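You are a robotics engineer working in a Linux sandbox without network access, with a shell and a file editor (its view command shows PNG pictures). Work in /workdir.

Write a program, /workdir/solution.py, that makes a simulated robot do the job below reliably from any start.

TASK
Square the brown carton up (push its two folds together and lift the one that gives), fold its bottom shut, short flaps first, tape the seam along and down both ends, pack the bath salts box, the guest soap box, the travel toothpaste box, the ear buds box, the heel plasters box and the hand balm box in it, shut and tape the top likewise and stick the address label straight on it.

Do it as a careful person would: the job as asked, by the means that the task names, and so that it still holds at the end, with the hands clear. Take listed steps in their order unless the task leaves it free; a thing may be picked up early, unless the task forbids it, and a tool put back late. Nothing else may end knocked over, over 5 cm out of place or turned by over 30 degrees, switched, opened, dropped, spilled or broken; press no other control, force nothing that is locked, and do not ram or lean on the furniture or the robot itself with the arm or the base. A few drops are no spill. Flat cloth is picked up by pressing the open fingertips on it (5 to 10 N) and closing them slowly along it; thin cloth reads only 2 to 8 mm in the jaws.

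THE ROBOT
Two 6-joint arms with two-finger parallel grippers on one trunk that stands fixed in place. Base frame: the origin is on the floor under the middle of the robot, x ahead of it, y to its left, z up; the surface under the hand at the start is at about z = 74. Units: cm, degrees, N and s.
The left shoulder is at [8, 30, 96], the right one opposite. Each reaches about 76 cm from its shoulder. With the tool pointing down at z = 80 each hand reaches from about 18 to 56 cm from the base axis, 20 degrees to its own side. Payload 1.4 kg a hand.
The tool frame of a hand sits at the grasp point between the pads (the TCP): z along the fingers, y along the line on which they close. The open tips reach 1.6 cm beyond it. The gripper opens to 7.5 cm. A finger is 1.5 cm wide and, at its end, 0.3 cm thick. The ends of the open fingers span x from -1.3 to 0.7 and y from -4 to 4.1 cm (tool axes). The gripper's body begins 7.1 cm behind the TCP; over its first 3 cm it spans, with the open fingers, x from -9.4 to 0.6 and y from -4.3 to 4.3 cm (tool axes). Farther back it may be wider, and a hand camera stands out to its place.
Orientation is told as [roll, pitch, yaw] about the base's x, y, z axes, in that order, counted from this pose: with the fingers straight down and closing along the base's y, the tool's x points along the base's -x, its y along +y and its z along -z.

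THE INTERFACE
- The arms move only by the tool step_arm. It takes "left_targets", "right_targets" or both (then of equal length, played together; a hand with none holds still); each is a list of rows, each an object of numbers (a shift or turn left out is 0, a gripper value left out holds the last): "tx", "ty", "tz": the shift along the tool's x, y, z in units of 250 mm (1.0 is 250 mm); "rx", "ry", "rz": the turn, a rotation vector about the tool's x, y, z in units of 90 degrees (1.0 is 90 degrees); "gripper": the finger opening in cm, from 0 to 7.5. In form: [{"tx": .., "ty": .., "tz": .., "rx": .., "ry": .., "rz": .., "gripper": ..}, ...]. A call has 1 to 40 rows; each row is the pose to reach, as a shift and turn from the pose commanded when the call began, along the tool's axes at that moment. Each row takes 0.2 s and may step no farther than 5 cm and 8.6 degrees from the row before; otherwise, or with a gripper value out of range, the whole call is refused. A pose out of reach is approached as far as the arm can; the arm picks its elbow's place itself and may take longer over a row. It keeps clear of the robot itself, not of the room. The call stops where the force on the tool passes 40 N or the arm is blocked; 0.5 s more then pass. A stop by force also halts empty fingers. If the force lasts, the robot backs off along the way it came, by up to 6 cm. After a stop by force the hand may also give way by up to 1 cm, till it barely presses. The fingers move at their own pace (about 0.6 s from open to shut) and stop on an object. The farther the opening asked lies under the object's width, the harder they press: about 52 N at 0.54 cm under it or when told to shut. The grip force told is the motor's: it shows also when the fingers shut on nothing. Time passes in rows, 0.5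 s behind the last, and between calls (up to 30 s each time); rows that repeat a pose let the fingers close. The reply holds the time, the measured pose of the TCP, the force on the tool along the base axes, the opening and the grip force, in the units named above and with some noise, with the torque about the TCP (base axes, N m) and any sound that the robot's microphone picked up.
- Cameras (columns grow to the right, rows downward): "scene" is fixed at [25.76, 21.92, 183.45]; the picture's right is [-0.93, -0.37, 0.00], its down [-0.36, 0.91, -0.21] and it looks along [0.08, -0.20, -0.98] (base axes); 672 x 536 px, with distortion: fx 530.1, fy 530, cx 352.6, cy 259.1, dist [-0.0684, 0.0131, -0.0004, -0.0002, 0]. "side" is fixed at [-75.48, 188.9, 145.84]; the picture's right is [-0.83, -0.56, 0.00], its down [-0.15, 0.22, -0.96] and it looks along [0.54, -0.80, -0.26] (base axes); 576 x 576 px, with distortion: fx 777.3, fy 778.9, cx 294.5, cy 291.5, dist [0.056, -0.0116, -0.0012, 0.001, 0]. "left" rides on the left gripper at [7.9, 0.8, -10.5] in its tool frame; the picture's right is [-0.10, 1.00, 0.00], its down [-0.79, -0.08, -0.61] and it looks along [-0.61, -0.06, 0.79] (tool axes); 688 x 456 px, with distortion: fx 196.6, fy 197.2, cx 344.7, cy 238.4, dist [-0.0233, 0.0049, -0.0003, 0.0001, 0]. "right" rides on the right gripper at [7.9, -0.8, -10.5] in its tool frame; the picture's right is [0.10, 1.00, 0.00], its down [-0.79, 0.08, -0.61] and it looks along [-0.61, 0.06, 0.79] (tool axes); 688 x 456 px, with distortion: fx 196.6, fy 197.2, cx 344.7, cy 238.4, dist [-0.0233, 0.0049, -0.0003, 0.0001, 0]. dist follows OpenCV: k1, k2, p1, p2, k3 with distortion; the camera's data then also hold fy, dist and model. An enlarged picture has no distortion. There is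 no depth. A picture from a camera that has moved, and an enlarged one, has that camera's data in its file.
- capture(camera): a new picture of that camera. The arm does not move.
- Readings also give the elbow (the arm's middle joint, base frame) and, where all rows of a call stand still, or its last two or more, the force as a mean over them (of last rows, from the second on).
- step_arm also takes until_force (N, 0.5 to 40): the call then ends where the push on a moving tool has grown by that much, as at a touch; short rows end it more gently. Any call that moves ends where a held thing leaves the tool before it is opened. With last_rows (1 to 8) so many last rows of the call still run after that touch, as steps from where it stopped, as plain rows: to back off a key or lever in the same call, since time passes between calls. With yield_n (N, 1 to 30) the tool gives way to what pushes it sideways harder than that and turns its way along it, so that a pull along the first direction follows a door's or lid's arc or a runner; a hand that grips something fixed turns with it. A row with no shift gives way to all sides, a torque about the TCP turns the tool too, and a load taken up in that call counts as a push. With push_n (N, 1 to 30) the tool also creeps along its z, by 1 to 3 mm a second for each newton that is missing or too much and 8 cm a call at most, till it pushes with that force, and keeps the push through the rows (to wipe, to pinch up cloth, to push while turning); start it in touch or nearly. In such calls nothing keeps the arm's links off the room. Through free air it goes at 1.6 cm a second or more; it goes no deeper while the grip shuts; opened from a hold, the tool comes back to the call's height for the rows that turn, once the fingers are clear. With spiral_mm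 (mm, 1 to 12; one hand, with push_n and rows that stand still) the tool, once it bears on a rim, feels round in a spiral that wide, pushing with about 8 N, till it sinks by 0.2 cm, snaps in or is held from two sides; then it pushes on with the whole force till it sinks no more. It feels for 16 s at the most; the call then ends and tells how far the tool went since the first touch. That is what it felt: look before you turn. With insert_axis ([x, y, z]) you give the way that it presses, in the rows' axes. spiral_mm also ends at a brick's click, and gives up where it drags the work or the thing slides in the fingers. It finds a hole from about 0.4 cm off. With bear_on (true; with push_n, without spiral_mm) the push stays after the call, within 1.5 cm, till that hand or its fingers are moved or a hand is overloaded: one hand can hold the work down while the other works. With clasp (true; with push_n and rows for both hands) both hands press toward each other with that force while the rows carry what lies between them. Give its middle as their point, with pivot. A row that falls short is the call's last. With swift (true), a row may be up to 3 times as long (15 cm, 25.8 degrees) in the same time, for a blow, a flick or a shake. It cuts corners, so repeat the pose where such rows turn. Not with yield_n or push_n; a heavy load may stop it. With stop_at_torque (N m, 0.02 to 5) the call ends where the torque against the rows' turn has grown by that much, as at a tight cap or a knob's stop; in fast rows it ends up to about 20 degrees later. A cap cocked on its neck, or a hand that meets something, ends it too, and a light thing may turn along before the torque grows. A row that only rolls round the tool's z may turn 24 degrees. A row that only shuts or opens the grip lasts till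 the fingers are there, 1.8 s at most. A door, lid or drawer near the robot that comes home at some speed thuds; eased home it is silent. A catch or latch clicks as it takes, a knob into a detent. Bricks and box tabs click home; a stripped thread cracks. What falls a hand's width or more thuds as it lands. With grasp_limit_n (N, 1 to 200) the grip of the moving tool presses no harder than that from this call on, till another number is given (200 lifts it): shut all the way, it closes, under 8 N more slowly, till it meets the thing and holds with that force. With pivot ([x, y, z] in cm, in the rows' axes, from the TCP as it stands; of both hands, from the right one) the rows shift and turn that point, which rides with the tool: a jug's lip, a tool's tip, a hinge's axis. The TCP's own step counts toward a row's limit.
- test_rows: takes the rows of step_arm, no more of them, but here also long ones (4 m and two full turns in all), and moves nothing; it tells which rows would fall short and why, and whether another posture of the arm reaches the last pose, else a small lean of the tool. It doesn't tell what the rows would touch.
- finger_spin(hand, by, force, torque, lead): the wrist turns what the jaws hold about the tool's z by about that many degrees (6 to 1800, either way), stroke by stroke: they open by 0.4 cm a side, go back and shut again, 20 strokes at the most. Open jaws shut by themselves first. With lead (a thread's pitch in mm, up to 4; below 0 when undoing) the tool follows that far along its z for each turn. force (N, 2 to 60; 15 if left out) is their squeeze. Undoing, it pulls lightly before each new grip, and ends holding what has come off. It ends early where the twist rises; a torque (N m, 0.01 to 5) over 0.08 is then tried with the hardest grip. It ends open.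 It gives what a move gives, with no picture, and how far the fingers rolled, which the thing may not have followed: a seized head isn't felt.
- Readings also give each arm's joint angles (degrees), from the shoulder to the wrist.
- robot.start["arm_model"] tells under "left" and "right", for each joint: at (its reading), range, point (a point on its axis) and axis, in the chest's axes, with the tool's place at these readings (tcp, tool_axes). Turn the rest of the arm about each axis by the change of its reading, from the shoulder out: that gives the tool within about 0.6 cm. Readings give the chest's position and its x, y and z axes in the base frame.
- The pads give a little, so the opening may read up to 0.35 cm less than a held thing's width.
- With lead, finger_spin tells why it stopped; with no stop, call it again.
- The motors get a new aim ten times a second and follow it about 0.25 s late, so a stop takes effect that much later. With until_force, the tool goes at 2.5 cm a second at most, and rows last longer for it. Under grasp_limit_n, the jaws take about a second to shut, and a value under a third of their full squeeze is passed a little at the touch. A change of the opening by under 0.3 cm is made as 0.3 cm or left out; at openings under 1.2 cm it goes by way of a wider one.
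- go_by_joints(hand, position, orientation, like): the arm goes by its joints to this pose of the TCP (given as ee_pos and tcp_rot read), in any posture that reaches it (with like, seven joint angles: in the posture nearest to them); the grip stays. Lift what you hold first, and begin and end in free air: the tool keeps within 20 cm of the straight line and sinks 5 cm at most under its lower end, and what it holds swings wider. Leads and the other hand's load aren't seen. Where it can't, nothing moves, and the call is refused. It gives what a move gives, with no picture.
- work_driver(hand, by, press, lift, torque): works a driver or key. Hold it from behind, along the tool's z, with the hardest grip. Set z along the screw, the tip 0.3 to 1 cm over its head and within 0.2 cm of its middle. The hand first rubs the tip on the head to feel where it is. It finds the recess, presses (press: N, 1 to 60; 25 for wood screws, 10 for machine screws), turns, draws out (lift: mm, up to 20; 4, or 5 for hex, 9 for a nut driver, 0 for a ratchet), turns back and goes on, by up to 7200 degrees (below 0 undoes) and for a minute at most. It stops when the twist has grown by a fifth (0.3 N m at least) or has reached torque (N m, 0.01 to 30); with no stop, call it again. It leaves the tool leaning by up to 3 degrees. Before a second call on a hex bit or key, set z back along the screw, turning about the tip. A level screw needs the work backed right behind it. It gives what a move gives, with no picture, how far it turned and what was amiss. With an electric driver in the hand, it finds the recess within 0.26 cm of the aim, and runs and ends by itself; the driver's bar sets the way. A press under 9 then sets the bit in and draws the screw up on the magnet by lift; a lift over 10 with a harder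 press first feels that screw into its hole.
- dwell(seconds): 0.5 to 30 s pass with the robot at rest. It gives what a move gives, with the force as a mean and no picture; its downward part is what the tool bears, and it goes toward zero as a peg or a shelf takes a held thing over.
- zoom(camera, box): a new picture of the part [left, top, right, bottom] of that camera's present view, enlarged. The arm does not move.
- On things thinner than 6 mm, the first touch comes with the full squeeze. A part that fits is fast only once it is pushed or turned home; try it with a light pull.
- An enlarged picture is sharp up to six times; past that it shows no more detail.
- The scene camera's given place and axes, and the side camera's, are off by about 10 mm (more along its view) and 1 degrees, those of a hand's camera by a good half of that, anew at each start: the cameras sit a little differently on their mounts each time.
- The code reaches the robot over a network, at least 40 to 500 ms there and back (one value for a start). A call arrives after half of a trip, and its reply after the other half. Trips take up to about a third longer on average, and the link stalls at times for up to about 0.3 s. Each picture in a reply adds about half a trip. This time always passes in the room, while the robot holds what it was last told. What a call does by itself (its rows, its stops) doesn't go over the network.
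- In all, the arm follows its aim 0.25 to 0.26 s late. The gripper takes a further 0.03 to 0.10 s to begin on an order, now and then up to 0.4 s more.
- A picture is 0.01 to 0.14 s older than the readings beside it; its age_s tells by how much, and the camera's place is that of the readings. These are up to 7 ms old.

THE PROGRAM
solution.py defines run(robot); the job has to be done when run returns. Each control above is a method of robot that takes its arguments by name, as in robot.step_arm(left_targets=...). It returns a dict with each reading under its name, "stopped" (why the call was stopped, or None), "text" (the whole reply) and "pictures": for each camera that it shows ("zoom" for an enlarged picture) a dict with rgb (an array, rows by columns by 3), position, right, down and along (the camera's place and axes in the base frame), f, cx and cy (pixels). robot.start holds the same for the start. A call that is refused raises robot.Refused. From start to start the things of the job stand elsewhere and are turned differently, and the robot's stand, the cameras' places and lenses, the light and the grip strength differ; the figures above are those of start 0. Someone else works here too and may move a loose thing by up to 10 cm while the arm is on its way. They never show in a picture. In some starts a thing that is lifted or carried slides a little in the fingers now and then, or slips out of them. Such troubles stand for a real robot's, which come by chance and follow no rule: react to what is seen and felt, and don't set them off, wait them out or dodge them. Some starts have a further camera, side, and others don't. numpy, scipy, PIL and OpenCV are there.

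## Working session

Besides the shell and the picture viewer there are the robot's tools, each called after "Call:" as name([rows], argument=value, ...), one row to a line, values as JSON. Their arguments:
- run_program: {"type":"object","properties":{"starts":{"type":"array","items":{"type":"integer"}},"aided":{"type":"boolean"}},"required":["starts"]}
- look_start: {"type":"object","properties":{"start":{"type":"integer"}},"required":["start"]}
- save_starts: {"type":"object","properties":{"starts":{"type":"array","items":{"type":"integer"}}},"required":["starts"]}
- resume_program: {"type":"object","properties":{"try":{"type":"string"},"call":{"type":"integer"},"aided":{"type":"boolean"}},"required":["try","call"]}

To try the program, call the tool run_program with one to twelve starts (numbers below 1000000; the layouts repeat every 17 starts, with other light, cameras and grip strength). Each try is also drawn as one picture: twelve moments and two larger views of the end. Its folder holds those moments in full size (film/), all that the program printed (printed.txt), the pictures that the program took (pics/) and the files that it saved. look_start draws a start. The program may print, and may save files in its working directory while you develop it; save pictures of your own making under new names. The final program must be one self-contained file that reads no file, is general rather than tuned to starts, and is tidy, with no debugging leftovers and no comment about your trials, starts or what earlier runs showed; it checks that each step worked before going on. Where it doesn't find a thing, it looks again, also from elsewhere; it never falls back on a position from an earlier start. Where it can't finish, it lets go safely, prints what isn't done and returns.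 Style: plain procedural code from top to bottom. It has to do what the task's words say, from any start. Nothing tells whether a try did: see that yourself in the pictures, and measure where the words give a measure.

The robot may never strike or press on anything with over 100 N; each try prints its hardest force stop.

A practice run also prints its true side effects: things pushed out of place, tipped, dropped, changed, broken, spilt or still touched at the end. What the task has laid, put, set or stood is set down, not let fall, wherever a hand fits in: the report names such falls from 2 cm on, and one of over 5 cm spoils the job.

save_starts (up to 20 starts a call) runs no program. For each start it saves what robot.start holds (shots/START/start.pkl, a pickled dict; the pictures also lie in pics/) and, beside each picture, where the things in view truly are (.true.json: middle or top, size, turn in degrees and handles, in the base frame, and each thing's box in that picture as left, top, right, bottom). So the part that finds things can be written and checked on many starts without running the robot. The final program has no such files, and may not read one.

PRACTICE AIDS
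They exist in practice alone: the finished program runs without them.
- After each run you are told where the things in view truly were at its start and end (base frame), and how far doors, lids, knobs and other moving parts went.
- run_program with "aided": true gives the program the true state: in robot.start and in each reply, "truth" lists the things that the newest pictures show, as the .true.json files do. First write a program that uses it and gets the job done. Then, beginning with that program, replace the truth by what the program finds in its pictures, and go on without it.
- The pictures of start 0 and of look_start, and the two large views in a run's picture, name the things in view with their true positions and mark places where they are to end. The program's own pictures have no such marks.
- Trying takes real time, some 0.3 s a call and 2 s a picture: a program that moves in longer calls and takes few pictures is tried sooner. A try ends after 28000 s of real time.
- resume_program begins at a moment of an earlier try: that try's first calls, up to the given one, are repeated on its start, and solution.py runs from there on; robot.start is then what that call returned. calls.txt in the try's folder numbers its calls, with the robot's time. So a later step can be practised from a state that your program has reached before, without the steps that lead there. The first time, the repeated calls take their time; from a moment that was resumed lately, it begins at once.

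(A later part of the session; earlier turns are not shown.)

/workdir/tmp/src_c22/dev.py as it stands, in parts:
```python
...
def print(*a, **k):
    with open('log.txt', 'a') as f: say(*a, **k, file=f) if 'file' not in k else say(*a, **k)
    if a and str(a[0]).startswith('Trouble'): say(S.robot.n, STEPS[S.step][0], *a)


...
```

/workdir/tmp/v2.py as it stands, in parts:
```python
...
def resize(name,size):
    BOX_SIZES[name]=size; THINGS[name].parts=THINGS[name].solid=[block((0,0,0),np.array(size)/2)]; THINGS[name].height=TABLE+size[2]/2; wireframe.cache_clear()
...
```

Call:
run_program(starts=[205,213,214,208,209,212,132,133,134], aided=true)

```text
start 205: the program ran to its end; ended at 1031 s after 458 calls; force stops 0; side effects: none; picture: runs/130_start205/film.png
truly, at the start (base frame, cm): brown carton middle [48.7, 7.1, 74.2], turned -86.0 degrees; bath salts box middle [40.3, 48.9, 76.0], turned -84.0 degrees; brown carton inside top [44.2, 6.7, 81.8], turned -86.0 degrees; guest soap box middle [49.9, 40.6, 75.5], turned 144.0 degrees; travel toothpaste box middle [69.3, 14.7, 75.4], turned -65.0 degrees; ear buds box middle [69.6, -2.4, 75.9], turned -159.0 degrees; heel plasters box middle [45.1, 27.2, 75.2], turned 50.0 degrees; hand balm box middle [56.5, -26.3, 76.0], turned 57.0 degrees; address label middle [61.7, 40.8, 81.5], turned -101.0 degrees; brown carton back bottom flap middle [40.9, -8.5, 75.1], turned to 0.0 degrees (shut 90.0, open 0.0); brown carton front bottom flap middle [39.8, 6.4, 74.2], turned to 0.0 degrees (shut 90.0, open 0.0); brown carton right bottom flap middle [41.5, -12.0, 74.4], turned to -0.0 degrees (shut 90.0, open 0.0); brown carton left bottom flap middle [40.0, 10.0, 74.8], turned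 to 0.0 degrees (shut 90.0, open 0.0); brown carton back wall middle [49.7, -7.9, 75.1], turned to 178.0 degrees (shut 90.0, open 0.0); brown carton left wall middle [48.4, 10.6, 74.8], turned to 2.0 degrees (shut 90.0, open 0.0); brown carton back top flap middle [58.6, -7.3, 75.1], turned to 0.0 degrees (shut 90.0, open 0.0)
truly, at the end (base frame, cm): brown carton middle [45.7, -14.6, 86.6], turned -28.0 degrees; bath salts box middle [40.3, 48.9, 76.0], turned -84.0 degrees; brown carton inside top [49.3, -7.8, 91.1], turned -28.0 degrees; guest soap box middle [49.9, 40.6, 75.5], turned 144.0 degrees; travel toothpaste box middle [69.3, 14.7, 75.4], turned -65.0 degrees; ear buds box middle [47.7, -36.0, 75.9], turned 173.0 degrees; heel plasters box middle [40.0, 32.2, 75.2], turned 3.0 degrees; hand balm box middle [63.3, -35.8, 76.0], turned -5.0 degrees; address label middle [61.7, 40.8, 81.5], turned -101.0 degrees; red tape gun middle [42.8, -52.3, 76.9], turned 57.0 degrees; brown carton front bottom flap middle [47.5, -11.2, 91.7], turned to 90.3 degrees (shut 90.0, open 0.0); brown carton front top flap middle [45.7, -14.6, 77.8], turned to 1.3 degrees (shut 90.0, open 0.0); brown carton right bottom flap middle [56.2, -11.3, 91.2], turned to 92.0 degrees (shut 90.0, open 0.0); brown carton left bottom flap middle [42.9, -4.7, 91.2], turned to 92.0 degrees (shut 90.0, open 0.0); brown carton right wall middle [59.5, -13.2, 86.6], turned to 87.4 degrees (shut 90.0, open 0.0); brown carton left wall middle [39.6, -2.8, 86.6], turned to 87.4 degrees (shut 90.0, open 0.0)
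truly, parts that move: brown carton back bottom flap turns from 90 (shut) to 0 (open) degrees: 0 at the start, -11.6 to 90.4 on the way, 90.4 at the end; brown carton front bottom flap turns from 90 (shut) to 0 (open) degrees: 0 at the start, -1.4 to 90.4 on the way, 90.3 at the end; brown carton right bottom flap turns from 90 (shut) to 0 (open) degrees: -0 at the start, -0 to 151.4 on the way, 92 at the end; brown carton left bottom flap turns from 90 (shut) to 0 (open) degrees: 0 at the start, 0 to 151.6 on the way, 92 at the end; brown carton back wall turns from 90 (shut) to 0 (open) degrees: 178 at the start, 50 to 178 on the way, 92.6 at the end; brown carton left wall turns from 90 (shut) to 0 (open) degrees: 2 at the start, 2 to 130 on the way, 87.4 at the end; brown carton back top flap turns from 90 (shut) to 0 (open) degrees: 0 at the start, 0 to 3.2 on the way, 2.1 at the end; brown carton left top flap turns from 90 (shut) to 0 (open) degrees: 0 at the start, 0 to 1.8 on the way, 1.2 at the end
ALL DONE
133 make room Trouble: the ear buds box has moved
ALL DONE

start 213: the program ran to its end; ended at 1082 s after 464 calls; force stops 0; side effects: none; picture: runs/130_start213/film.png
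truly, at the start (base frame, cm): brown carton middle [40.7, -9.2, 74.2], turned -97.0 degrees; bath salts box middle [35.6, 24.6, 76.0], turned 100.0 degrees; brown carton inside top [36.3, -8.6, 81.8], turned -97.0 degrees; guest soap box middle [64.8, 3.6, 75.5], turned -128.0 degrees; travel toothpaste box middle [42.5, 38.5, 75.4], turned 46.0 degrees; ear buds box middle [59.1, -33.4, 75.9], turned -145.0 degrees; heel plasters box middle [36.3, 8.7, 75.2], turned 22.0 degrees; hand balm box middle [32.0, -40.3, 76.0], turned -104.0 degrees; address label middle [58.5, 24.9, 81.5], turned -98.0 degrees; brown carton back wall middle [38.8, -24.1, 75.1], turned to 178.0 degrees (shut 90.0, open 0.0); brown carton back bottom flap middle [30.0, -22.9, 75.1], turned to 0.0 degrees (shut 90.0, open 0.0); brown carton front bottom flap middle [31.9, -8.0, 74.2], turned to 0.0 degrees (shut 90.0, open 0.0); brown carton right bottom flap middle [29.9, -26.4, 74.4], turned to -0.0 degrees (shut 90.0, open 0.0); brown carton left wall middle [41.2, -5.7, 74.8], turned to 2.0 degrees (shut 90.0, open 0.0); brown carton left bottom flap middle [32.8, -4.6, 74.8], turned to 0.0 degrees (shut 90.0, open 0.0); brown carton back top flap middle [47.6, -25.2, 75.1], turned to 0.0 degrees (shut 90.0, open 0.0)
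truly, at the end (base frame, cm): brown carton middle [52.6, -21.9, 86.6], turned -13.0 degrees; bath salts box middle [35.6, 24.6, 76.0], turned 100.0 degrees; brown carton inside top [54.4, -14.4, 91.1], turned -13.0 degrees; guest soap box middle [67.8, -55.9, 75.5], turned 160.0 degrees; travel toothpaste box middle [42.5, 38.5, 75.4], turned 46.0 degrees; ear buds box middle [67.4, -36.2, 75.9], turned 174.0 degrees; heel plasters box middle [47.6, 27.9, 75.2], turned -3.0 degrees; hand balm box middle [63.0, -43.7, 76.0], turned -13.0 degrees; address label middle [58.5, 24.9, 81.5], turned -98.0 degrees; brown carton front bottom flap middle [53.5, -18.2, 91.9], turned to 86.9 degrees (shut 90.0, open 0.0); brown carton left bottom flap middle [47.5, -13.0, 91.3], turned to 89.9 degrees (shut 90.0, open 0.0); brown carton left wall middle [43.8, -11.9, 86.6], turned to 87.4 degrees (shut 90.0, open 0.0); red tape gun middle [42.7, -55.3, 76.9], turned 36.0 degrees; brown carton front top flap middle [52.6, -21.8, 77.8], turned to 1.3 degrees (shut 90.0, open 0.0); brown carton back bottom flap middle [55.9, -10.8, 91.9], turned to 87.3 degrees (shut 90.0, open 0.0); brown carton left top flap middle [43.8, -11.9, 78.2], turned to 1.0 degrees (shut 90.0, open 0.0)
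truly, parts that move: brown carton back wall turns from 90 (shut) to 0 (open) degrees: 178 at the start, 45.8 to 178 on the way, 92.6 at the end; brown carton back bottom flap turns from 90 (shut) to 0 (open) degrees: 0 at the start, -11.6 to 87.3 on the way, 87.3 at the end; brown carton front bottom flap turns from 90 (shut) to 0 (open) degrees: 0 at the start, -0.9 to 90.3 on the way, 86.9 at the end; brown carton right bottom flap turns from 90 (shut) to 0 (open) degrees: -0 at the start, -0 to 150.1 on the way, 91.1 at the end; brown carton left wall turns from 90 (shut) to 0 (open) degrees: 2 at the start, 2 to 134.2 on the way, 87.4 at the end; brown carton left bottom flap turns from 90 (shut) to 0 (open) degrees: 0 at the start, 0 to 148.3 on the way, 89.9 at the end; brown carton back top flap turns from 90 (shut) to 0 (open) degrees: 0 at the start, -0.9 to 0.2 on the way, -0.8 at the end; brown carton left top flap turns from 90 (shut) to 0 (open) degrees: 0 at the start, 0 to 2.3 on the way, 1 at the end
ALL DONE
ALL DONE
463 tape the bottom Trouble: the tape does not cover the seam

start 214: the program ran to its end; ended at 1041 s after 462 calls; force stops 0; side effects: none; picture: runs/130_start214/film.png
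truly, at the start (base frame, cm): brown carton middle [30.2, -1.0, 74.2], turned -58.0 degrees; bath salts box middle [20.2, 40.5, 76.0], turned -99.0 degrees; brown carton inside top [26.4, -3.4, 81.8], turned -58.0 degrees; guest soap box middle [32.1, 34.9, 75.5], turned 103.0 degrees; travel toothpaste box middle [48.5, 16.3, 75.4], turned -30.0 degrees; ear buds box middle [52.0, 3.3, 75.9], turned 9.0 degrees; heel plasters box middle [22.9, 21.3, 75.2], turned -113.0 degrees; hand balm box middle [52.2, -30.2, 76.0], turned -179.0 degrees; address label middle [45.9, 34.7, 81.5], turned -82.0 degrees; brown carton left wall middle [28.3, 2.0, 74.8], turned to 2.0 degrees (shut 90.0, open 0.0); brown carton left bottom flap middle [21.1, -2.6, 74.8], turned to 0.0 degrees (shut 90.0, open 0.0); brown carton front bottom flap middle [22.7, -5.7, 74.2], turned to 0.0 degrees (shut 90.0, open 0.0); brown carton left top flap middle [35.5, 6.5, 74.8], turned to 0.0 degrees (shut 90.0, open 0.0); label feeder middle [48.5, 35.1, 77.7], turned -82.0 degrees; brown carton front top flap middle [37.7, 3.8, 74.2], turned to 0.0 degrees (shut 90.0, open 0.0); brown carton back wall middle [38.2, -13.6, 75.1], turned to 178.0 degrees (shut 90.0, open 0.0)
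truly, at the end (base frame, cm): brown carton middle [33.7, -8.3, 86.6], turned 36.0 degrees; bath salts box middle [20.2, 40.5, 76.0], turned -99.0 degrees; brown carton inside top [29.2, -2.1, 91.1], turned 36.0 degrees; guest soap box middle [32.1, 34.9, 75.5], turned 103.0 degrees; travel toothpaste box middle [43.4, 52.0, 75.4], turned 30.0 degrees; ear buds box middle [62.5, 27.8, 75.9], turned -3.0 degrees; heel plasters box middle [22.9, 21.3, 75.2], turned -113.0 degrees; hand balm box middle [55.4, -39.7, 76.0], turned 169.0 degrees; address label middle [45.9, 34.7, 81.5], turned -82.0 degrees; red tape gun middle [44.0, -54.8, 76.9], turned 34.0 degrees
truly, parts that move: brown carton left wall turns from 90 (shut) to 0 (open) degrees: 2 at the start, 2 to 135 on the way, 87.4 at the end; brown carton left bottom flap turns from 90 (shut) to 0 (open) degrees: 0 at the start, -0.2 to 144.8 on the way, 89 at the end; brown carton front bottom flap turns from 90 (shut) to 0 (open) degrees: 0 at the start, -1 to 90.3 on the way, 53.2 at the end; brown carton left top flap turns from 90 (shut) to 0 (open) degrees: 0 at the start, 0 to 2.8 on the way, 1 at the end; brown carton front top flap turns from 90 (shut) to 0 (open) degrees: 0 at the start, 0 to 2.2 on the way, 1 at the end; brown carton back wall turns from 90 (shut) to 0 (open) degrees: 178 at the start, 45 to 178 on the way, 92.6 at the end; brown carton back bottom flap turns from 90 (shut) to 0 (open) degrees: 0 at the start, -12.5 to 65.8 on the way, 34.8 at the end; brown carton back top flap turns from 90 (shut) to 0 (open) degrees: 0 at the start, -1.4 to 1 on the way, 0.7 at the end
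ALL DONE
ALL DONE
461 tape the bottom Trouble: the tape does not cover the seam

start 208: the program ran to its end; ended at 245 s after 84 calls; force stops 0; side effects: none; picture: runs/130_start208/film.png
truly, at the start (base frame, cm): brown carton middle [41.7, 0.3, 74.2], turned -63.0 degrees; bath salts box middle [36.9, 39.8, 76.0], turned -112.0 degrees; brown carton inside top [37.7, -1.7, 81.8], turned -63.0 degrees; guest soap box middle [38.3, 29.3, 75.5], turned 3.0 degrees; travel toothpaste box middle [63.6, 15.8, 75.4], turned 111.0 degrees; ear buds box middle [60.9, -27.8, 75.9], turned -164.0 degrees; heel plasters box middle [52.5, 19.9, 75.2], turned 0.0 degrees; hand balm box middle [34.5, -29.7, 76.0], turned -136.0 degrees; address label middle [60.7, 33.7, 81.5], turned -106.0 degrees; brown carton left wall middle [40.1, 3.5, 74.8], turned to 2.0 degrees (shut 90.0, open 0.0); brown carton left bottom flap middle [32.5, -0.3, 74.8], turned to 0.0 degrees (shut 90.0, open 0.0); brown carton left top flap middle [47.7, 7.3, 74.8], turned to 0.0 degrees (shut 90.0, open 0.0); brown carton front bottom flap middle [33.7, -3.7, 74.2], turned to 0.0 degrees (shut 90.0, open 0.0); brown carton front top flap middle [49.6, 4.3, 74.2], turned to 0.0 degrees (shut 90.0, open 0.0); brown carton back bottom flap middle [40.5, -17.1, 75.1], turned to 0.0 degrees (shut 90.0, open 0.0); brown carton back wall middle [48.4, -13.1, 75.1], turned to 178.0 degrees (shut 90.0, open 0.0)
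truly, at the end (base frame, cm): brown carton middle [41.7, 0.3, 74.2], turned -63.0 degrees; bath salts box middle [36.9, 39.8, 76.0], turned -112.0 degrees; brown carton inside top [37.7, -1.7, 81.8], turned -63.0 degrees; guest soap box middle [38.3, 29.3, 75.5], turned 3.0 degrees; travel toothpaste box middle [63.6, 15.8, 75.4], turned 111.0 degrees; ear buds box middle [60.8, -27.3, 75.9], turned -163.0 degrees; heel plasters box middle [52.5, 19.9, 75.2], turned 0.0 degrees; hand balm box middle [34.5, -29.7, 76.0], turned -136.0 degrees; address label middle [60.7, 33.7, 81.5], turned -106.0 degrees; red tape gun middle [50.1, -44.5, 76.9], turned 0.0 degrees; brown carton back bottom flap middle [40.5, -17.1, 75.1], turned to 0.0 degrees (shut 90.0, open 0.0); brown carton right wall middle [50.0, -16.2, 74.4], turned to 2.0 degrees (shut 90.0, open 0.0); label feeder middle [63.2, 33.0, 77.7], turned -106.0 degrees; brown carton back wall middle [48.4, -13.1, 75.1], turned to 178.0 degrees (shut 90.0, open 0.0); brown carton left top flap middle [47.7, 7.3, 74.8], turned to 0.0 degrees (shut 90.0, open 0.0); brown carton right top flap middle [57.6, -12.4, 74.4], turned to -0.0 degrees (shut 90.0, open 0.0)
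truly, parts that move: brown carton left wall turns from 90 (shut) to 0 (open) degrees: 2 at the start, 2 to 2 on the way, 2 at the end; brown carton left bottom flap turns from 90 (shut) to 0 (open) degrees: 0 at the start, 0 to 0 on the way, 0 at the end; brown carton left top flap turns from 90 (shut) to 0 (open) degrees: 0 at the start, 0 to 0 on the way, 0 at the end; brown carton front bottom flap turns from 90 (shut) to 0 (open) degrees: 0 at the start, 0 to 0 on the way, 0 at the end; brown carton front top flap turns from 90 (shut) to 0 (open) degrees: 0 at the start, 0 to 0 on the way, 0 at the end; brown carton back bottom flap turns from 90 (shut) to 0 (open) degrees: 0 at the start, 0 to 0 on the way, 0 at the end; brown carton back wall turns from 90 (shut) to 0 (open) degrees: 178 at the start, 178 to 178 on the way, 178 at the end; brown carton back top flap turns from 90 (shut) to 0 (open) degrees: 0 at the start, 0 to 0 on the way, 0 at the end
ALL DONE

start 209: the program ran to its end; ended at 245 s after 85 calls; force stops 0; side effects: none; picture: runs/130_start209/film.png
truly, at the start (base frame, cm): bath salts box middle [52.3, 31.6, 76.0], turned -140.0 degrees; brown carton inside top [45.8, 3.5, 81.8], turned -90.0 degrees; guest soap box middle [43.6, 20.6, 75.5], turned 149.0 degrees; travel toothpaste box middle [70.2, 3.2, 75.4], turned -93.0 degrees; ear buds box middle [60.4, -30.4, 75.9], turned 28.0 degrees; heel plasters box middle [54.5, 46.1, 75.2], turned -149.0 degrees; hand balm box middle [46.7, -31.2, 76.0], turned -75.0 degrees; address label middle [69.8, 25.5, 81.5], turned -74.0 degrees; brown carton left bottom flap middle [41.8, 7.0, 74.8], turned to 0.0 degrees (shut 90.0, open 0.0); brown carton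 front bottom flap middle [41.4, 3.5, 74.2], turned to 0.0 degrees (shut 90.0, open 0.0); brown carton left wall middle [50.3, 7.0, 74.8], turned to 2.0 degrees (shut 90.0, open 0.0); brown carton back bottom flap middle [41.3, -11.5, 75.1], turned to 0.0 degrees (shut 90.0, open 0.0); brown carton right bottom flap middle [41.7, -15.0, 74.4], turned to -0.0 degrees (shut 90.0, open 0.0); brown carton left top flap middle [58.8, 7.0, 74.8], turned to 0.0 degrees (shut 90.0, open 0.0); brown carton front top flap middle [59.1, 3.5, 74.2], turned to 0.0 degrees (shut 90.0, open 0.0); brown carton back wall middle [50.2, -11.5, 75.1], turned to 178.0 degrees (shut 90.0, open 0.0)
truly, at the end (base frame, cm): brown carton middle [50.3, 3.5, 74.2], turned -90.0 degrees; bath salts box middle [52.3, 31.6, 76.0], turned -140.0 degrees; brown carton inside top [45.8, 3.5, 81.8], turned -90.0 degrees; guest soap box middle [43.6, 20.6, 75.5], turned 149.0 degrees; travel toothpaste box middle [70.2, 3.2, 75.4], turned -93.0 degrees; ear buds box middle [60.2, -30.2, 75.9], turned 29.0 degrees; heel plasters box middle [54.6, 46.0, 75.2], turned -149.0 degrees; hand balm box middle [46.7, -31.2, 76.0], turned -75.0 degrees; address label middle [69.8, 25.5, 81.5], turned -74.0 degrees; red tape gun middle [50.9, -45.2, 76.9], turned 5.0 degrees; brown carton right bottom flap middle [41.7, -15.0, 74.4], turned to -0.0 degrees (shut 90.0, open 0.0); brown carton back bottom flap middle [41.3, -11.5, 75.1], turned to 0.0 degrees (shut 90.0, open 0.0); brown carton right wall middle [50.2, -15.0, 74.4], turned to 2.0 degrees (shut 90.0, open 0.0); brown carton back wall middle [50.2, -11.5, 75.1], turned to 178.0 degrees (shut 90.0, open 0.0); brown carton left bottom flap middle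 [41.8, 7.0, 74.8], turned to 0.0 degrees (shut 90.0, open 0.0); brown carton right top flap middle [58.7, -15.0, 74.4], turned to -0.0 degrees (shut 90.0, open 0.0)
truly, parts that move: brown carton left bottom flap turns from 90 (shut) to 0 (open) degrees: 0 at the start, 0 to 0 on the way, 0 at the end; brown carton front bottom flap turns from 90 (shut) to 0 (open) degrees: 0 at the start, 0 to 0 on the way, 0 at the end; brown carton left wall turns from 90 (shut) to 0 (open) degrees: 2 at the start, 2 to 2 on the way, 2 at the end; brown carton back bottom flap turns from 90 (shut) to 0 (open) degrees: 0 at the start, 0 to 0 on the way, 0 at the end; brown carton right bottom flap turns from 90 (shut) to 0 (open) degrees: -0 at the start, -0 to -0 on the way, -0 at the end; brown carton left top flap turns from 90 (shut) to 0 (open) degrees: 0 at the start, 0 to 0 on the way, 0 at the end; brown carton front top flap turns from 90 (shut) to 0 (open) degrees: 0 at the start, 0 to 0 on the way, 0 at the end; brown carton back wall turns from 90 (shut) to 0 (open) degrees: 178 at the start, 178 to 178 on the way, 178 at the end
ALL DONE

start 212: the program ran to its end; ended at 219 s after 77 calls; force stops 0; side effects: none; picture: runs/130_start212/film.png
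truly, at the start (base frame, cm): brown carton middle [49.9, -10.3, 74.2], turned -87.0 degrees; bath salts box middle [37.7, 11.4, 76.0], turned 80.0 degrees; brown carton inside top [45.4, -10.5, 81.8], turned -87.0 degrees; guest soap box middle [50.4, 34.3, 75.5], turned -117.0 degrees; travel toothpaste box middle [64.3, 13.2, 75.4], turned 22.0 degrees; ear buds box middle [68.9, -38.0, 75.9], turned 48.0 degrees; heel plasters box middle [69.1, -12.6, 75.2], turned -173.0 degrees; hand balm box middle [50.2, -40.0, 76.0], turned 30.0 degrees; address label middle [62.8, 25.8, 81.5], turned -65.0 degrees; brown carton front bottom flap middle [41.0, -10.8, 74.2], turned to 0.0 degrees (shut 90.0, open 0.0); brown carton left bottom flap middle [41.2, -7.2, 74.8], turned to 0.0 degrees (shut 90.0, open 0.0); brown carton back bottom flap middle [41.8, -25.7, 75.1], turned to 0.0 degrees (shut 90.0, open 0.0); brown carton right bottom flap middle [42.4, -29.2, 74.4], turned to -0.0 degrees (shut 90.0, open 0.0); brown carton left wall middle [49.7, -6.8, 74.8], turned to 2.0 degrees (shut 90.0, open 0.0); brown carton back wall middle [50.7, -25.3, 75.1], turned to 178.0 degrees (shut 90.0, open 0.0); brown carton left top flap middle [58.2, -6.3, 74.8], turned to 0.0 degrees (shut 90.0, open 0.0)
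truly, at the end (base frame, cm): brown carton middle [49.9, -10.3, 74.2], turned -87.0 degrees; bath salts box middle [37.7, 11.4, 76.0], turned 80.0 degrees; brown carton inside top [45.4, -10.5, 81.8], turned -87.0 degrees; guest soap box middle [50.4, 34.3, 75.5], turned -117.0 degrees; travel toothpaste box middle [64.3, 13.2, 75.4], turned 22.0 degrees; ear buds box middle [68.9, -38.0, 75.9], turned 48.0 degrees; heel plasters box middle [69.2, -12.6, 75.2], turned -173.0 degrees; hand balm box middle [50.2, -40.0, 76.0], turned 30.0 degrees; address label middle [62.8, 25.8, 81.5], turned -65.0 degrees; brown carton right bottom flap middle [42.4, -29.2, 74.4], turned to -0.0 degrees (shut 90.0, open 0.0); brown carton back bottom flap middle [41.8, -25.7, 75.1], turned to 0.0 degrees (shut 90.0, open 0.0); brown carton back wall middle [50.7, -25.3, 75.1], turned to 178.0 degrees (shut 90.0, open 0.0); brown carton right top flap middle [59.4, -28.3, 74.4], turned to -0.0 degrees (shut 90.0, open 0.0); brown carton back top flap middle [59.6, -24.8, 75.1], turned to 0.0 degrees (shut 90.0, open 0.0); brown carton front bottom flap middle [41.0, -10.8, 74.2], turned to 0.0 degrees (shut 90.0, open 0.0); red tape gun middle [56.6, -53.5, 76.9], turned 10.0 degrees
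truly, parts that move: brown carton front bottom flap turns from 90 (shut) to 0 (open) degrees: 0 at the start, 0 to 0 on the way, 0 at the end; brown carton left bottom flap turns from 90 (shut) to 0 (open) degrees: 0 at the start, 0 to 0 on the way, 0 at the end; brown carton back bottom flap turns from 90 (shut) to 0 (open) degrees: 0 at the start, 0 to 0 on the way, 0 at the end; brown carton right bottom flap turns from 90 (shut) to 0 (open) degrees: -0 at the start, -0 to -0 on the way, -0 at the end; brown carton left wall turns from 90 (shut) to 0 (open) degrees: 2 at the start, 2 to 2 on the way, 2 at the end; brown carton back wall turns from 90 (shut) to 0 (open) degrees: 178 at the start, 178 to 178 on the way, 178 at the end; brown carton left top flap turns from 90 (shut) to 0 (open) degrees: 0 at the start, 0 to 0 on the way, 0 at the end; brown carton front top flap turns from 90 (shut) to 0 (open) degrees: 0 at the start, 0 to 0 on the way, 0 at the end
ALL DONE

start 132: the program ran to its end; ended at 1372 s after 562 calls; force stops 0; side effects: parcel plasters broken; parcel buds broken; picture: runs/130_start132/film.png
truly, at the start (base frame, cm): brown carton middle [39.3, -1.3, 74.2], turned -77.0 degrees; bath salts box middle [36.5, 36.9, 76.0], turned -139.0 degrees; brown carton inside top [34.9, -2.3, 81.8], turned -77.0 degrees; guest soap box middle [45.5, 24.9, 75.5], turned 130.0 degrees; travel toothpaste box middle [65.3, 3.5, 75.4], turned -91.0 degrees; ear buds box middle [66.1, -13.7, 75.9], turned -32.0 degrees; heel plasters box middle [52.5, 38.8, 75.2], turned 90.0 degrees; hand balm box middle [47.6, -33.8, 76.0], turned -98.0 degrees; address label middle [66.6, 25.9, 81.5], turned -119.0 degrees; brown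 carton front bottom flap middle [30.6, -3.4, 74.2], turned to 0.0 degrees (shut 90.0, open 0.0); brown carton left bottom flap middle [30.2, 0.2, 74.8], turned to 0.0 degrees (shut 90.0, open 0.0); brown carton back bottom flap middle [34.1, -17.9, 75.1], turned to 0.0 degrees (shut 90.0, open 0.0); brown carton left wall middle [38.5, 2.1, 74.8], turned to 2.0 degrees (shut 90.0, open 0.0); brown carton left top flap middle [46.7, 4.1, 74.8], turned to 0.0 degrees (shut 90.0, open 0.0); brown carton right bottom flap middle [35.3, -21.3, 74.4], turned to -0.0 degrees (shut 90.0, open 0.0); brown carton back wall middle [42.7, -15.9, 75.1], turned to 178.0 degrees (shut 90.0, open 0.0)
truly, at the end (base frame, cm): brown carton middle [46.0, -14.6, 86.6], turned -26.0 degrees; bath salts box middle [36.5, 36.9, 76.0], turned -138.0 degrees; brown carton inside top [49.4, -7.7, 91.1], turned -26.0 degrees; guest soap box middle [45.5, 24.9, 75.5], turned 130.0 degrees; travel toothpaste box middle [51.3, 51.8, 75.4], turned 25.0 degrees; ear buds box middle [34.2, -39.2, 75.9], turned -18.0 degrees; heel plasters box middle [52.6, 38.8, 75.2], turned 90.0 degrees; hand balm box middle [55.5, -39.5, 76.0], turned -11.0 degrees; address label middle [66.6, 25.9, 81.5], turned -119.0 degrees; brown carton front bottom flap middle [47.7, -11.2, 91.7], turned to 90.3 degrees (shut 90.0, open 0.0); red tape gun middle [43.5, -55.3, 76.9], turned 38.0 degrees; brown carton front top flap middle [46.0, -14.5, 77.8], turned to 0.8 degrees (shut 90.0, open 0.0); brown carton left bottom flap middle [43.0, -4.7, 91.1], turned to 92.7 degrees (shut 90.0, open 0.0); brown carton right bottom flap middle [56.3, -11.0, 91.2], turned to 92.2 degrees (shut 90.0, open 0.0); brown carton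 right wall middle [59.7, -12.8, 86.6], turned to 87.4 degrees (shut 90.0, open 0.0); brown carton left wall middle [39.6, -2.9, 86.6], turned to 87.4 degrees (shut 90.0, open 0.0)
truly, parts that move: brown carton front bottom flap turns from 90 (shut) to 0 (open) degrees: 0 at the start, -0.5 to 90.4 on the way, 90.3 at the end; brown carton left bottom flap turns from 90 (shut) to 0 (open) degrees: 0 at the start, 0 to 152.6 on the way, 92.7 at the end; brown carton back bottom flap turns from 90 (shut) to 0 (open) degrees: 0 at the start, -11.9 to 90.4 on the way, 90.4 at the end; brown carton left wall turns from 90 (shut) to 0 (open) degrees: 2 at the start, 2 to 134.6 on the way, 87.4 at the end; brown carton left top flap turns from 90 (shut) to 0 (open) degrees: 0 at the start, 0 to 2.9 on the way, 1 at the end; brown carton right bottom flap turns from 90 (shut) to 0 (open) degrees: -0 at the start, -0 to 151.9 on the way, 92.2 at the end; brown carton back wall turns from 90 (shut) to 0 (open) degrees: 178 at the start, 45.4 to 178 on the way, 92.6 at the end; brown carton right wall turns from 90 (shut) to 0 (open) degrees: 2 at the start, 2 to 134.6 on the way, 87.4 at the end
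ALL DONE
329 set the carton square Trouble: the carton has moved
ALL DONE

start 133: the program ran to its end; ended at 1191 s after 569 calls; force stops 0; side effects: parcel plasters broken; picture: runs/130_start133/film.png
truly, at the start (base frame, cm): brown carton middle [47.3, 5.4, 74.2], turned -97.0 degrees; bath salts box middle [37.7, 39.7, 76.0], turned -99.0 degrees; brown carton inside top [42.8, 5.9, 81.8], turned -97.0 degrees; guest soap box middle [46.0, 24.3, 75.5], turned -84.0 degrees; travel toothpaste box middle [71.0, 6.9, 75.4], turned -80.0 degrees; ear buds box middle [68.3, -11.0, 75.9], turned -83.0 degrees; heel plasters box middle [52.8, 37.1, 75.2], turned -124.0 degrees; hand balm box middle [39.4, -26.5, 76.0], turned -43.0 degrees; address label middle [71.3, 28.5, 81.5], turned -103.0 degrees; brown carton back bottom flap middle [36.6, -8.4, 75.1], turned to 0.0 degrees (shut 90.0, open 0.0); brown carton right bottom flap middle [36.6, -11.9, 74.4], turned to -0.0 degrees (shut 90.0, open 0.0); brown carton back wall middle [45.5, -9.5, 75.1], turned to 178.0 degrees (shut 90.0, open 0.0); brown carton front bottom flap middle [38.4, 6.5, 74.2], turned to 0.0 degrees (shut 90.0, open 0.0); brown carton left bottom flap middle [39.3, 9.9, 74.8], turned to 0.0 degrees (shut 90.0, open 0.0); brown carton back top flap middle [54.3, -10.5, 75.1], turned to 0.0 degrees (shut 90.0, open 0.0); brown carton left wall middle [47.7, 8.9, 74.8], turned to 2.0 degrees (shut 90.0, open 0.0)
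truly, at the end (base frame, cm): brown carton middle [45.9, -14.9, 86.6], turned -26.0 degrees; bath salts box middle [37.6, 39.7, 76.0], turned -98.0 degrees; brown carton inside top [49.2, -8.0, 91.1], turned -26.0 degrees; guest soap box middle [39.8, 28.2, 75.5], turned 178.0 degrees; travel toothpaste box middle [63.4, 47.5, 75.4], turned 17.0 degrees; ear buds box middle [35.1, -39.5, 75.9], turned 165.0 degrees; heel plasters box middle [52.9, 37.0, 75.2], turned -124.0 degrees; hand balm box middle [55.7, -39.5, 76.0], turned -11.0 degrees; address label middle [71.3, 28.5, 81.5], turned -103.0 degrees; brown carton front bottom flap middle [47.5, -11.5, 91.7], turned to 90.2 degrees (shut 90.0, open 0.0); red tape gun middle [43.0, -55.1, 76.9], turned 36.0 degrees; brown carton front top flap middle [45.9, -14.9, 77.8], turned to 1.4 degrees (shut 90.0, open 0.0); brown carton left bottom flap middle [42.8, -5.1, 91.3], turned to 91.1 degrees (shut 90.0, open 0.0); brown carton right bottom flap middle [56.2, -11.2, 91.3], turned to 91.0 degrees (shut 90.0, open 0.0); brown carton right wall middle [59.6, -13.0, 86.6], turned to 87.4 degrees (shut 90.0, open 0.0); brown carton left wall middle [39.4, -3.3, 86.6], turned to 87.4 degrees (shut 90.0, open 0.0)
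truly, parts that move: brown carton back bottom flap turns from 90 (shut) to 0 (open) degrees: 0 at the start, -12.8 to 90.4 on the way, 90.4 at the end; brown carton right bottom flap turns from 90 (shut) to 0 (open) degrees: -0 at the start, -0 to 149.8 on the way, 91 at the end; brown carton back wall turns from 90 (shut) to 0 (open) degrees: 178 at the start, 45.9 to 178 on the way, 92.6 at the end; brown carton front bottom flap turns from 90 (shut) to 0 (open) degrees: 0 at the start, -1.4 to 90.4 on the way, 90.2 at the end; brown carton left bottom flap turns from 90 (shut) to 0 (open) degrees: 0 at the start, -0.1 to 150.1 on the way, 91.1 at the end; brown carton back top flap turns from 90 (shut) to 0 (open) degrees: 0 at the start, 0 to 3.9 on the way, 2.1 at the end; brown carton left wall turns from 90 (shut) to 0 (open) degrees: 2 at the start, 2 to 134.1 on the way, 87.4 at the end; brown carton left top flap turns from 90 (shut) to 0 (open) degrees: 0 at the start, 0 to 1.9 on the way, 1 at the end
ALL DONE
127 lay the tape gun ready Trouble: the hand balm box has moved
149 lay the tape gun ready Trouble: the gun has moved
ALL DONE

start 134: the program ran to its end; ended at 1201 s after 527 calls; force stops 0; side effects: parcel plasters broken; parcel paste broken; picture: runs/130_start134/film.png
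truly, at the start (base frame, cm): brown carton middle [43.4, 7.9, 74.2], turned -93.0 degrees; bath salts box middle [34.0, 47.4, 76.0], turned 15.0 degrees; brown carton inside top [38.9, 8.2, 81.8], turned -93.0 degrees; guest soap box middle [42.6, 27.7, 75.5], turned -23.0 degrees; travel toothpaste box middle [54.3, 49.5, 75.4], turned -22.0 degrees; ear buds box middle [67.0, -2.9, 75.9], turned -99.0 degrees; heel plasters box middle [42.6, 38.6, 75.2], turned 9.0 degrees; hand balm box middle [62.5, -12.2, 76.0], turned -179.0 degrees; address label middle [56.1, 34.1, 81.5], turned -115.0 degrees; brown carton back bottom flap middle [33.7, -6.6, 75.1], turned to 0.0 degrees (shut 90.0, open 0.0); brown carton right bottom flap middle [33.9, -10.1, 74.4], turned to -0.0 degrees (shut 90.0, open 0.0); brown carton back wall middle [42.6, -7.0, 75.1], turned to 178.0 degrees (shut 90.0, open 0.0); brown carton front bottom flap middle [34.5, 8.4, 74.2], turned to 0.0 degrees (shut 90.0, open 0.0); brown carton right wall middle [42.4, -10.6, 74.4], turned to 2.0 degrees (shut 90.0, open 0.0); brown carton left bottom flap middle [35.1, 11.9, 74.8], turned to 0.0 degrees (shut 90.0, open 0.0); brown carton left wall middle [43.6, 11.4, 74.8], turned to 2.0 degrees (shut 90.0, open 0.0)
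truly, at the end (base frame, cm): brown carton middle [48.4, -17.1, 86.6], turned -17.0 degrees; bath salts box middle [34.0, 47.4, 76.0], turned 14.0 degrees; brown carton inside top [50.7, -9.7, 91.1], turned -17.0 degrees; guest soap box middle [35.2, 59.5, 75.5], turned 45.0 degrees; travel toothpaste box middle [54.4, 49.6, 75.4], turned -21.0 degrees; ear buds box middle [67.0, -35.9, 75.9], turned 174.0 degrees; heel plasters box middle [42.6, 38.5, 75.2], turned 9.0 degrees; hand balm box middle [54.9, -39.7, 76.0], turned 170.0 degrees; address label middle [56.1, 34.1, 81.5], turned -115.0 degrees; brown carton front bottom flap middle [49.5, -13.4, 91.7], turned to 90.3 degrees (shut 90.0, open 0.0); brown carton left bottom flap middle [43.9, -7.8, 91.3], turned to 90.2 degrees (shut 90.0, open 0.0); red tape gun middle [43.3, -56.1, 76.9], turned 35.0 degrees; brown carton front top flap middle [48.4, -17.1, 77.8], turned to -0.2 degrees (shut 90.0, open 0.0); label feeder middle [58.5, 33.0, 77.7], turned -115.0 degrees; brown carton left wall middle [40.3, -6.5, 86.6], turned to 87.4 degrees (shut 90.0, open 0.0); brown carton right bottom flap middle [58.1, -11.9, 91.3], turned to 90.5 degrees (shut 90.0, open 0.0)
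truly, parts that move: brown carton back bottom flap turns from 90 (shut) to 0 (open) degrees: 0 at the start, -11.5 to 90.3 on the way, 90.3 at the end; brown carton right bottom flap turns from 90 (shut) to 0 (open) degrees: -0 at the start, -0 to 149.2 on the way, 90.5 at the end; brown carton back wall turns from 90 (shut) to 0 (open) degrees: 178 at the start, 46 to 178 on the way, 92.6 at the end; brown carton front bottom flap turns from 90 (shut) to 0 (open) degrees: 0 at the start, -0.8 to 90.3 on the way, 90.3 at the end; brown carton right wall turns from 90 (shut) to 0 (open) degrees: 2 at the start, 2 to 134 on the way, 87.4 at the end; brown carton left bottom flap turns from 90 (shut) to 0 (open) degrees: 0 at the start, -0.4 to 144.2 on the way, 90.2 at the end; brown carton left wall turns from 90 (shut) to 0 (open) degrees: 2 at the start, 2 to 134 on the way, 87.4 at the end; brown carton left top flap turns from 90 (shut) to 0 (open) degrees: 0 at the start, 0 to 2.9 on the way, 1 at the end
ALL DONE
244 square the carton up Trouble: a place is out of reach
ALL DONE
526 tape the bottom Trouble: the tape does not cover the seam
```

```bash
cd /workdir; grep -h "^SQ" runs/130_*/log.txt | cut -c1-170; for s in 205 213 214 134; do echo "== $s"; sed -n '/^gaps/,$p' runs/130_start$s/log.txt | grep -v "TRACK\|SEEN\|brighter" | cut -c1-150 | sed 's/th=[0-9.]* //; s/ft=[-0-9]* //' | head -26; done
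```

```text
SQ heel plasters box left 14:4.86/13.2 18:4.85/15.9 22:4.65/18.4 26:4.29/22.6 30:4.12/25.4 36:3.78/29.7 44:3.36/35.5
SQ skip travel toothpaste box
SQ guest soap box left 14:5.19/17.2 18:5.19/16.2 22:5.19/22.5 26:5.19/23.1 30:5.17/28.2 36:5.17/33.7 44:5.17/33.7
SQ bath salts box left 14:5.11/14.0 18:5.09/15.9 22:5.07/21.7 26:5.07/22.0 30:5.05/27.1 36:5.04/32.8 44:5.04/32.4
SQ hand balm box right 14:4.71/12.2 18:4.69/15.8 22:4.65/21.3 26:4.65/21.6 30:4.64/27.2 36:4.6/31.5 44:4.43/35.2
SQ ear buds box right 14:4.69/10.0 18:4.65/15.5 22:4.64/20.9 26:4.52/22.9 30:4.43/25.7 36:4.16/30.2 44:3.95/33.6
SQ heel plasters box left 14:4.89/13.7 18:4.86/16.6 22:4.86/17.7 26:4.58/21.8 30:4.21/26.7 36:3.9/31.3 44:3.67/34.1
SQ skip travel toothpaste box
SQ guest soap box left 14:5.17/15.4 18:5.17/15.1 22:5.17/17.9 26:5.17/23.1 30:5.17/29.2 36:5.17/34.2 44:5.17/34.7
SQ bath salts box left 14:5.12/12.2 18:5.1/16.6 22:5.1/17.2 26:5.07/21.7 30:5.07/28.3 36:5.02/31.8 44:4.78/37.2
SQ skip ear buds box
SQ heel plasters box left 14:4.91/8.1 18:4.84/16.0 22:4.83/20.9 26:4.75/23.4 30:4.65/25.8 36:4.47/28.2 44:4.1/34.4
SQ travel toothpaste box left 14:3.3/12.7 18:3.3/16.2 22:3.28/20.8 26:3.21/23.2 30:3.14/26.2 36:2.97/29.5 44:2.79/33.4
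SQ guest soap box left 14:5.18/16.3 18:5.18/16.2 22:5.17/21.7 26:5.17/21.1 30:5.17/27.5 36:5.17/32.8 44:5.15/44.0
SQ bath salts box left 14:5.11/13.7 18:5.1/15.7 22:5.08/21.3 26:5.07/26.8 30:5.07/26.5 36:5.05/32.2 44:4.77/37.9
SQ hand balm box right 14:4.72/11.1 18:4.7/15.1 22:4.68/20.5 26:4.65/26.2 30:4.65/26.0 36:4.63/32.2 44:4.47/35.3
SQ skip ear buds box
SQ heel plasters box left 19:4.85/16.2
SQ ear buds box right 19:4.65/16.9
SQ heel plasters box left 19:4.85/15.4
SQ ear buds box right 19:4.65/15.4
SQ heel plasters box right 19:4.87/15.5
SQ skip ear buds box
SQ heel plasters box left 19:4.86/15.2
SQ ear buds box right 19:4.65/15.2
== 205
gaps 3.725502641264193 1.589554400411097
399 FT above bb=32 fb=53 lb=92 rb=92 [45.9, -14.2, 86.6] -28.0 90 tip [6.1 0.9 7.7] gap 7.45
402 FT 3.5 bb=42 fb=60 lb=92 rb=92 [45.9, -14.2, 86.6] -28.0 90 tip [6.2 1.2 3.9] gap 7.47
405 FT 1.5 bb=60 fb=72 lb=92 rb=92 [45.9, -14.2, 86.6] -28.0 90 tip [6.1 0.6 2.4] gap 7.47
408 FT narrow bb=65 fb=80 lb=92 rb=92 [45.5, -15.0, 86.6] -28.0 90 tip [6.1 1.  2.1] gap 4.48
411 FT held bb=90 fb=90 lb=92 rb=92 [45.6, -14.8, 86.6] -28.0 90 tip [ 6.3  0.  -0.2] gap 4.46
  [call 414 heard: rip]
414 press roller [-11.4   0.2  -4.9] b=8 C [45.7, -14.7, 86.6] -28.0
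  [call 415 heard: rip]
416 above roller [-9.3  0.3  0.9] b=9 C [45.7, -14.7, 86.6] -28.0
417 landed roller [-9.7 -0.1  0.3] b=10 C [45.7, -14.7, 86.6] -28.0
  [call 418 heard: rip]
418 laid roller [-8.3 -0.  -0. ] b=12 C [45.7, -14.5, 86.6] -28.0 8
  [call 419 heard: rip, rip, rip]
419 laid roller [-0.6 -0.  -0. ] b=12 C [45.7, -14.5, 86.6] -28.0 8
  [call 424 heard: rip, rip, rip, rip, rip]
424 laid roller [ 8.9  0.5 -0.3] b=31 C [45.7, -14.5, 86.6] -28.0 8
424 hold 3.3
  [call 430 heard: rip, rip]
430 laid roller [12.1  0.1 -4. ] b=58 C [45.8, -14.5, 86.6] -28.0 7
  [call 431 heard: rip]
431 laid roller [12.1  0.  -5.8] b=55 C [45.8, -14.5, 86.6] -28.0 7
  [call 432 heard: snap]
432 cut roller [12.7 -0.5 -5.5] b=27 C [46.0, -14.1, 86.6] -28.0
== checkpoint end at call 458 t=1031.2
== 213
gaps 3.4468995841736536 1.6991484023889207
412 FT above bb=32 fb=53 lb=90 rb=91 [45.9, -14.6, 86.6] -27.0 90 tip [5.8 0.9 7.9] gap 7.46
415 FT 3.5 bb=43 fb=60 lb=90 rb=91 [45.9, -14.6, 86.6] -27.0 90 tip [6.2 1.1 3.9] gap 7.47
418 FT 1.5 bb=59 fb=72 lb=90 rb=91 [45.9, -14.6, 86.6] -27.0 90 tip [6.  0.9 2.4] gap 7.47
421 FT narrow bb=63 fb=65 lb=90 rb=91 [45.5, -15.4, 86.6] -27.0 90 tip [6.  1.3 2.2] gap 4.49
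424 FT held bb=73 fb=72 lb=90 rb=91 [45.5, -15.5, 86.6] -27.0 90 tip [6.4 1.7 0.3] gap 4.49
  [call 427 heard: rip]
427 press roller [-11.5   0.4  -5.1] b=8 C [45.5, -15.5, 86.6] -27.0
  [call 428 heard: rip]
429 above roller [-11.3  -0.1   2. ] b=12 C [45.5, -15.5, 86.6] -27.0
430 landed roller [-10.4  -0.5   2.3] b=14 C [45.5, -15.5, 86.6] -27.0
  [call 431 heard: rip]
431 laid roller [-11.7   2.7  -3.8] b=14 C [45.4, -15.6, 86.6] -27.0 8
432 above roller [-10.2  -0.4   2.5] b=13 C [45.4, -15.6, 86.6] -27.0
433 landed roller [-9.4 -0.8  2.3] b=13 C [45.4, -15.6, 86.6] -27.0
434 laid roller [-8.7 -0.9  2.1] b=15 C [45.4, -15.6, 86.6] -27.0 8
  [call 435 heard: snap]
435 laid roller [-3.2 -0.9  1.9] b=17 C [45.4, -15.6, 86.6] -27.0 10
  [call 436 heard: rip]
  [call 440 heard: rip, rip, rip, rip, rip]
440 laid roller [8.3 0.3 0. ] b=32 C [44.7, -15.1, 86.6] -24.0 12
440 hold 3.0
446 laid roller [ 6.   5.  -0.4] b=67 C [51.0, -21.4, 86.6] -13.0 11
447 laid roller [ 5.2  5.5 -2.1] b=66 C [52.6, -21.9, 86.6] -13.0 12
  [call 448 heard: snap]
448 cut roller [ 6.5  1.  -3.6] b=35 C [52.6, -21.9, 86.6] -13.0
== 214
gaps 3.8008282744853266 1.6987928642692536
379 FT above bb=31 fb=53 lb=89 rb=93 [44.2, -13.6, 86.6] -27.0 90 tip [6.1 1.1 7.4] gap 7.47
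382 FT 3.5 bb=40 fb=62 lb=89 rb=93 [44.2, -13.6, 86.6] -27.0 90 tip [6.4 1.1 3.7] gap 7.47
385 FT 1.5 bb=53 fb=75 lb=89 rb=93 [44.2, -13.6, 86.6] -27.0 90 tip [6.2 0.9 2.2] gap 7.47
388 FT narrow bb=62 fb=53 lb=89 rb=93 [43.7, -14.5, 86.6] -27.0 90 tip [6.2 1.1 1.8] gap 4.5
391 FT held bb=66 fb=54 lb=89 rb=93 [43.6, -14.8, 86.6] -26.0 90 tip [ 6.7  1.1 -0. ] gap 4.59
  [call 394 heard: rip]
394 press roller [-11.8   0.3  -4.7] b=8 C [43.6, -14.8, 86.6] -26.0
  [call 395 heard: rip]
396 above roller [-11.6   0.6   1. ] b=11 C [43.6, -14.8, 86.6] -26.0
397 landed roller [-11.1   0.8   0.1] b=13 C [43.6, -14.8, 86.6] -26.0
398 laid roller [-10.9   0.9  -0.4] b=16 C [43.6, -14.8, 86.6] -26.0 8
399 above roller [-11.3   0.9   0.7] b=12 C [43.6, -14.8, 86.6] -26.0
400 landed roller [-11.1   0.9   0.3] b=15 C [43.6, -14.8, 86.6] -26.0
401 laid roller [-10.8   1.   -0.5] b=18 C [43.6, -14.8, 86.6] -26.0 10
402 above roller [-11.2   1.1   0.8] b=13 C [43.6, -14.8, 86.6] -26.0
403 landed roller [-10.9   1.2   0.4] b=17 C [43.6, -14.8, 86.6] -26.0
404 laid roller [-10.6   1.4  -0.6] b=19 C [43.6, -14.8, 86.6] -26.0 12
405 laid roller [-9.8  2.1 -0.7] b=22 C [43.5, -14.9, 86.6] -26.0 12
410 laid roller [ 7.6  1.1 -0.6] b=32 C [32.0, -13.7, 86.6] 4.0 12
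410 hold 3.8
416 laid roller [ 5.6  5.5 -0.4] b=68 C [28.4, -16.8, 86.6] 0.0 11
417 laid roller [ 4.9  5.1 -1.2] b=68 C [28.4, -17.1, 86.6] 0.0 12
418 cut roller [ 6.6  1.2 -4.1] b=35 C [27.4, -17.7, 86.6] -2.0
419 cut roller [ 6.2  0.6 -4. ] b=30 C [27.4, -17.7, 86.6] -2.0
420 cut roller [ 5.8  0.2 -4. ] b=24 C [27.4, -17.7, 86.6] -2.0
== 134
gaps 3.720206583547633 1.629186206940558
473 FT above bb=32 fb=53 lb=89 rb=90 [46.1, -14.5, 86.6] -26.0 90 tip [6.  0.9 8. ] gap 7.46
476 FT 3.5 bb=44 fb=59 lb=89 rb=90 [46.1, -14.5, 86.6] -26.0 90 tip [6.3 1.  3.9] gap 7.48
479 FT 1.5 bb=61 fb=70 lb=89 rb=90 [46.1, -14.5, 86.6] -26.0 90 tip [6.1 0.6 2.5] gap 7.48
482 FT narrow bb=65 fb=79 lb=89 rb=90 [45.7, -15.3, 86.6] -27.0 90 tip [6.  1.  2.2] gap 4.49
485 FT held bb=90 fb=90 lb=90 rb=90 [45.9, -15.0, 86.6] -27.0 90 tip [ 5.9 -0.1  0.1] gap 4.48
488 press roller [-11.6   0.   -5. ] b=8 C [45.9, -14.9, 86.6] -27.0
  [call 490 heard: rip]
490 press roller [-9.6  0.3 -5.6] b=5 C [44.6, -14.0, 86.6] -25.0
  [call 491 heard: rip]
492 above roller [-9.4  0.1  0.8] b=9 C [44.6, -14.0, 86.6] -25.0
493 landed roller [-9.5  0.   0. ] b=10 C [44.7, -13.9, 86.6] -25.0
494 laid roller [-10.    3.7  -5.9] b=9 C [44.7, -13.9, 86.6] -25.0 10
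495 above roller [-8.6  0.2  0.9] b=9 C [44.7, -13.9, 86.6] -25.0
496 landed roller [-8.9 -0.3  0.1] b=10 C [44.7, -13.9, 86.6] -25.0
  [call 497 heard: rip]
497 laid roller [-8.5  0.1 -0.4] b=13 C [44.7, -13.8, 86.6] -25.0 12
  [call 498 heard: rip]
498 laid roller [-1.  -0.  -0.3] b=13 C [44.7, -13.9, 86.6] -25.0 12
  [call 503 heard: snap, rip]
503 laid roller [ 8.8  0.7 -0.6] b=31 C [44.7, -13.9, 86.6] -25.0 12
503 hold 3.1
509 laid roller [11.3  0.8 -4.3] b=59 C [47.0, -16.5, 86.6] -18.0 11
510 laid roller [10.   1.8 -5.8] b=59 C [48.3, -17.3, 86.6] -17.0 12
  [call 511 heard: snap]
511 cut roller [10.7  0.8 -6.2] b=29 C [48.4, -17.1, 86.6] -17.0
```

```bash
cd /workdir && for r in 125 126 127; do echo "== $r"; grep -v "TRACK\|SEEN\|in hand\|INHAND" runs/${r}_start106/log.txt | cut -c1-170 | head -14; done; ls runs/130_start213/s_*; sed -n '/^def supposing/,/^def [a-z_]*(/p;/^def suppose(/,/^def [a-z_]*(/p' src/*.py | head -30
```

```text
== 125
  [call 396 heard: rip]
396 press roller [-11.6   0.6  -5.9] b=8 C [45.7, -14.8, 86.6] -26.0
  [call 397 heard: rip]
398 above roller [-11.4   0.4  -0.3] b=11 C [45.7, -14.8, 86.6] -26.0
399 landed roller [-11.3   0.3  -0.4] b=14 C [45.7, -14.8, 86.6] -26.0
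  [call 400 heard: rip]
400 laid roller [-11.6   2.8  -4.7] b=15 C [45.7, -14.8, 86.6] -26.0 8
401 above roller [-11.2   0.7  -0.2] b=12 C [45.7, -14.8, 86.6] -26.0
402 landed roller [-11.2   0.5  -0.3] b=16 C [45.7, -14.8, 86.6] -26.0
  [call 403 heard: rip]
403 laid roller [-11.5   2.7  -3.9] b=17 C [45.6, -14.8, 86.6] -27.0 8
404 above roller [-11.1   0.7  -0.2] b=14 C [45.6, -14.8, 86.6] -27.0
405 landed roller [-10.9   0.9  -0.2] b=17 C [45.6, -14.8, 86.6] -28.0
406 laid roller [-10.7   0.7  -0.5] b=20 C [45.6, -14.8, 86.6] -28.0 8
== 126
== checkpoint end at call 392 t=935.7
== 127
== checkpoint end at call 395 t=936.9
runs/130_start213/s_0410.png
runs/130_start213/s_0413.png
runs/130_start213/s_0416.png
runs/130_start213/s_0419.png
runs/130_start213/s_0422.png
runs/130_start213/s_9998.png
runs/130_start213/s_9999.png
def suppose(state):
    pose, shear, S.flaps = state
    note_carton(pose, shear)


def supposing(pose, judge, flaps={}):
def supposing(pose, judge, flaps={}):
    """What a function gives if the carton stands square at this pose, with some flaps at other angles."""
    before = carton_state()
    suppose((pose, 90.0, {**S.flaps, **flaps}))
    try:
        return judge()
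    finally:
        suppose(before)


def on_table(pose, blocks):
```

```bash
cd /workdir && python3 - <<'EOF'
from PIL import Image
import glob
fs=sorted(glob.glob('runs/130_start213/s_04*.png'))[:5]
ims=[Image.open(f) for f in (fs[0],fs[2],fs[4])]
w,h=ims[0].size
out=Image.new('RGB',(w*2//3,h*2//3*3))
for i,im in enumerate(ims): out.paste(im.resize((w*2//3,h*2//3)),(0,i*(h*2//3)))
out.save('tmp/a.png'); print(out.size)
EOF
```

```text
(882, 960)
```

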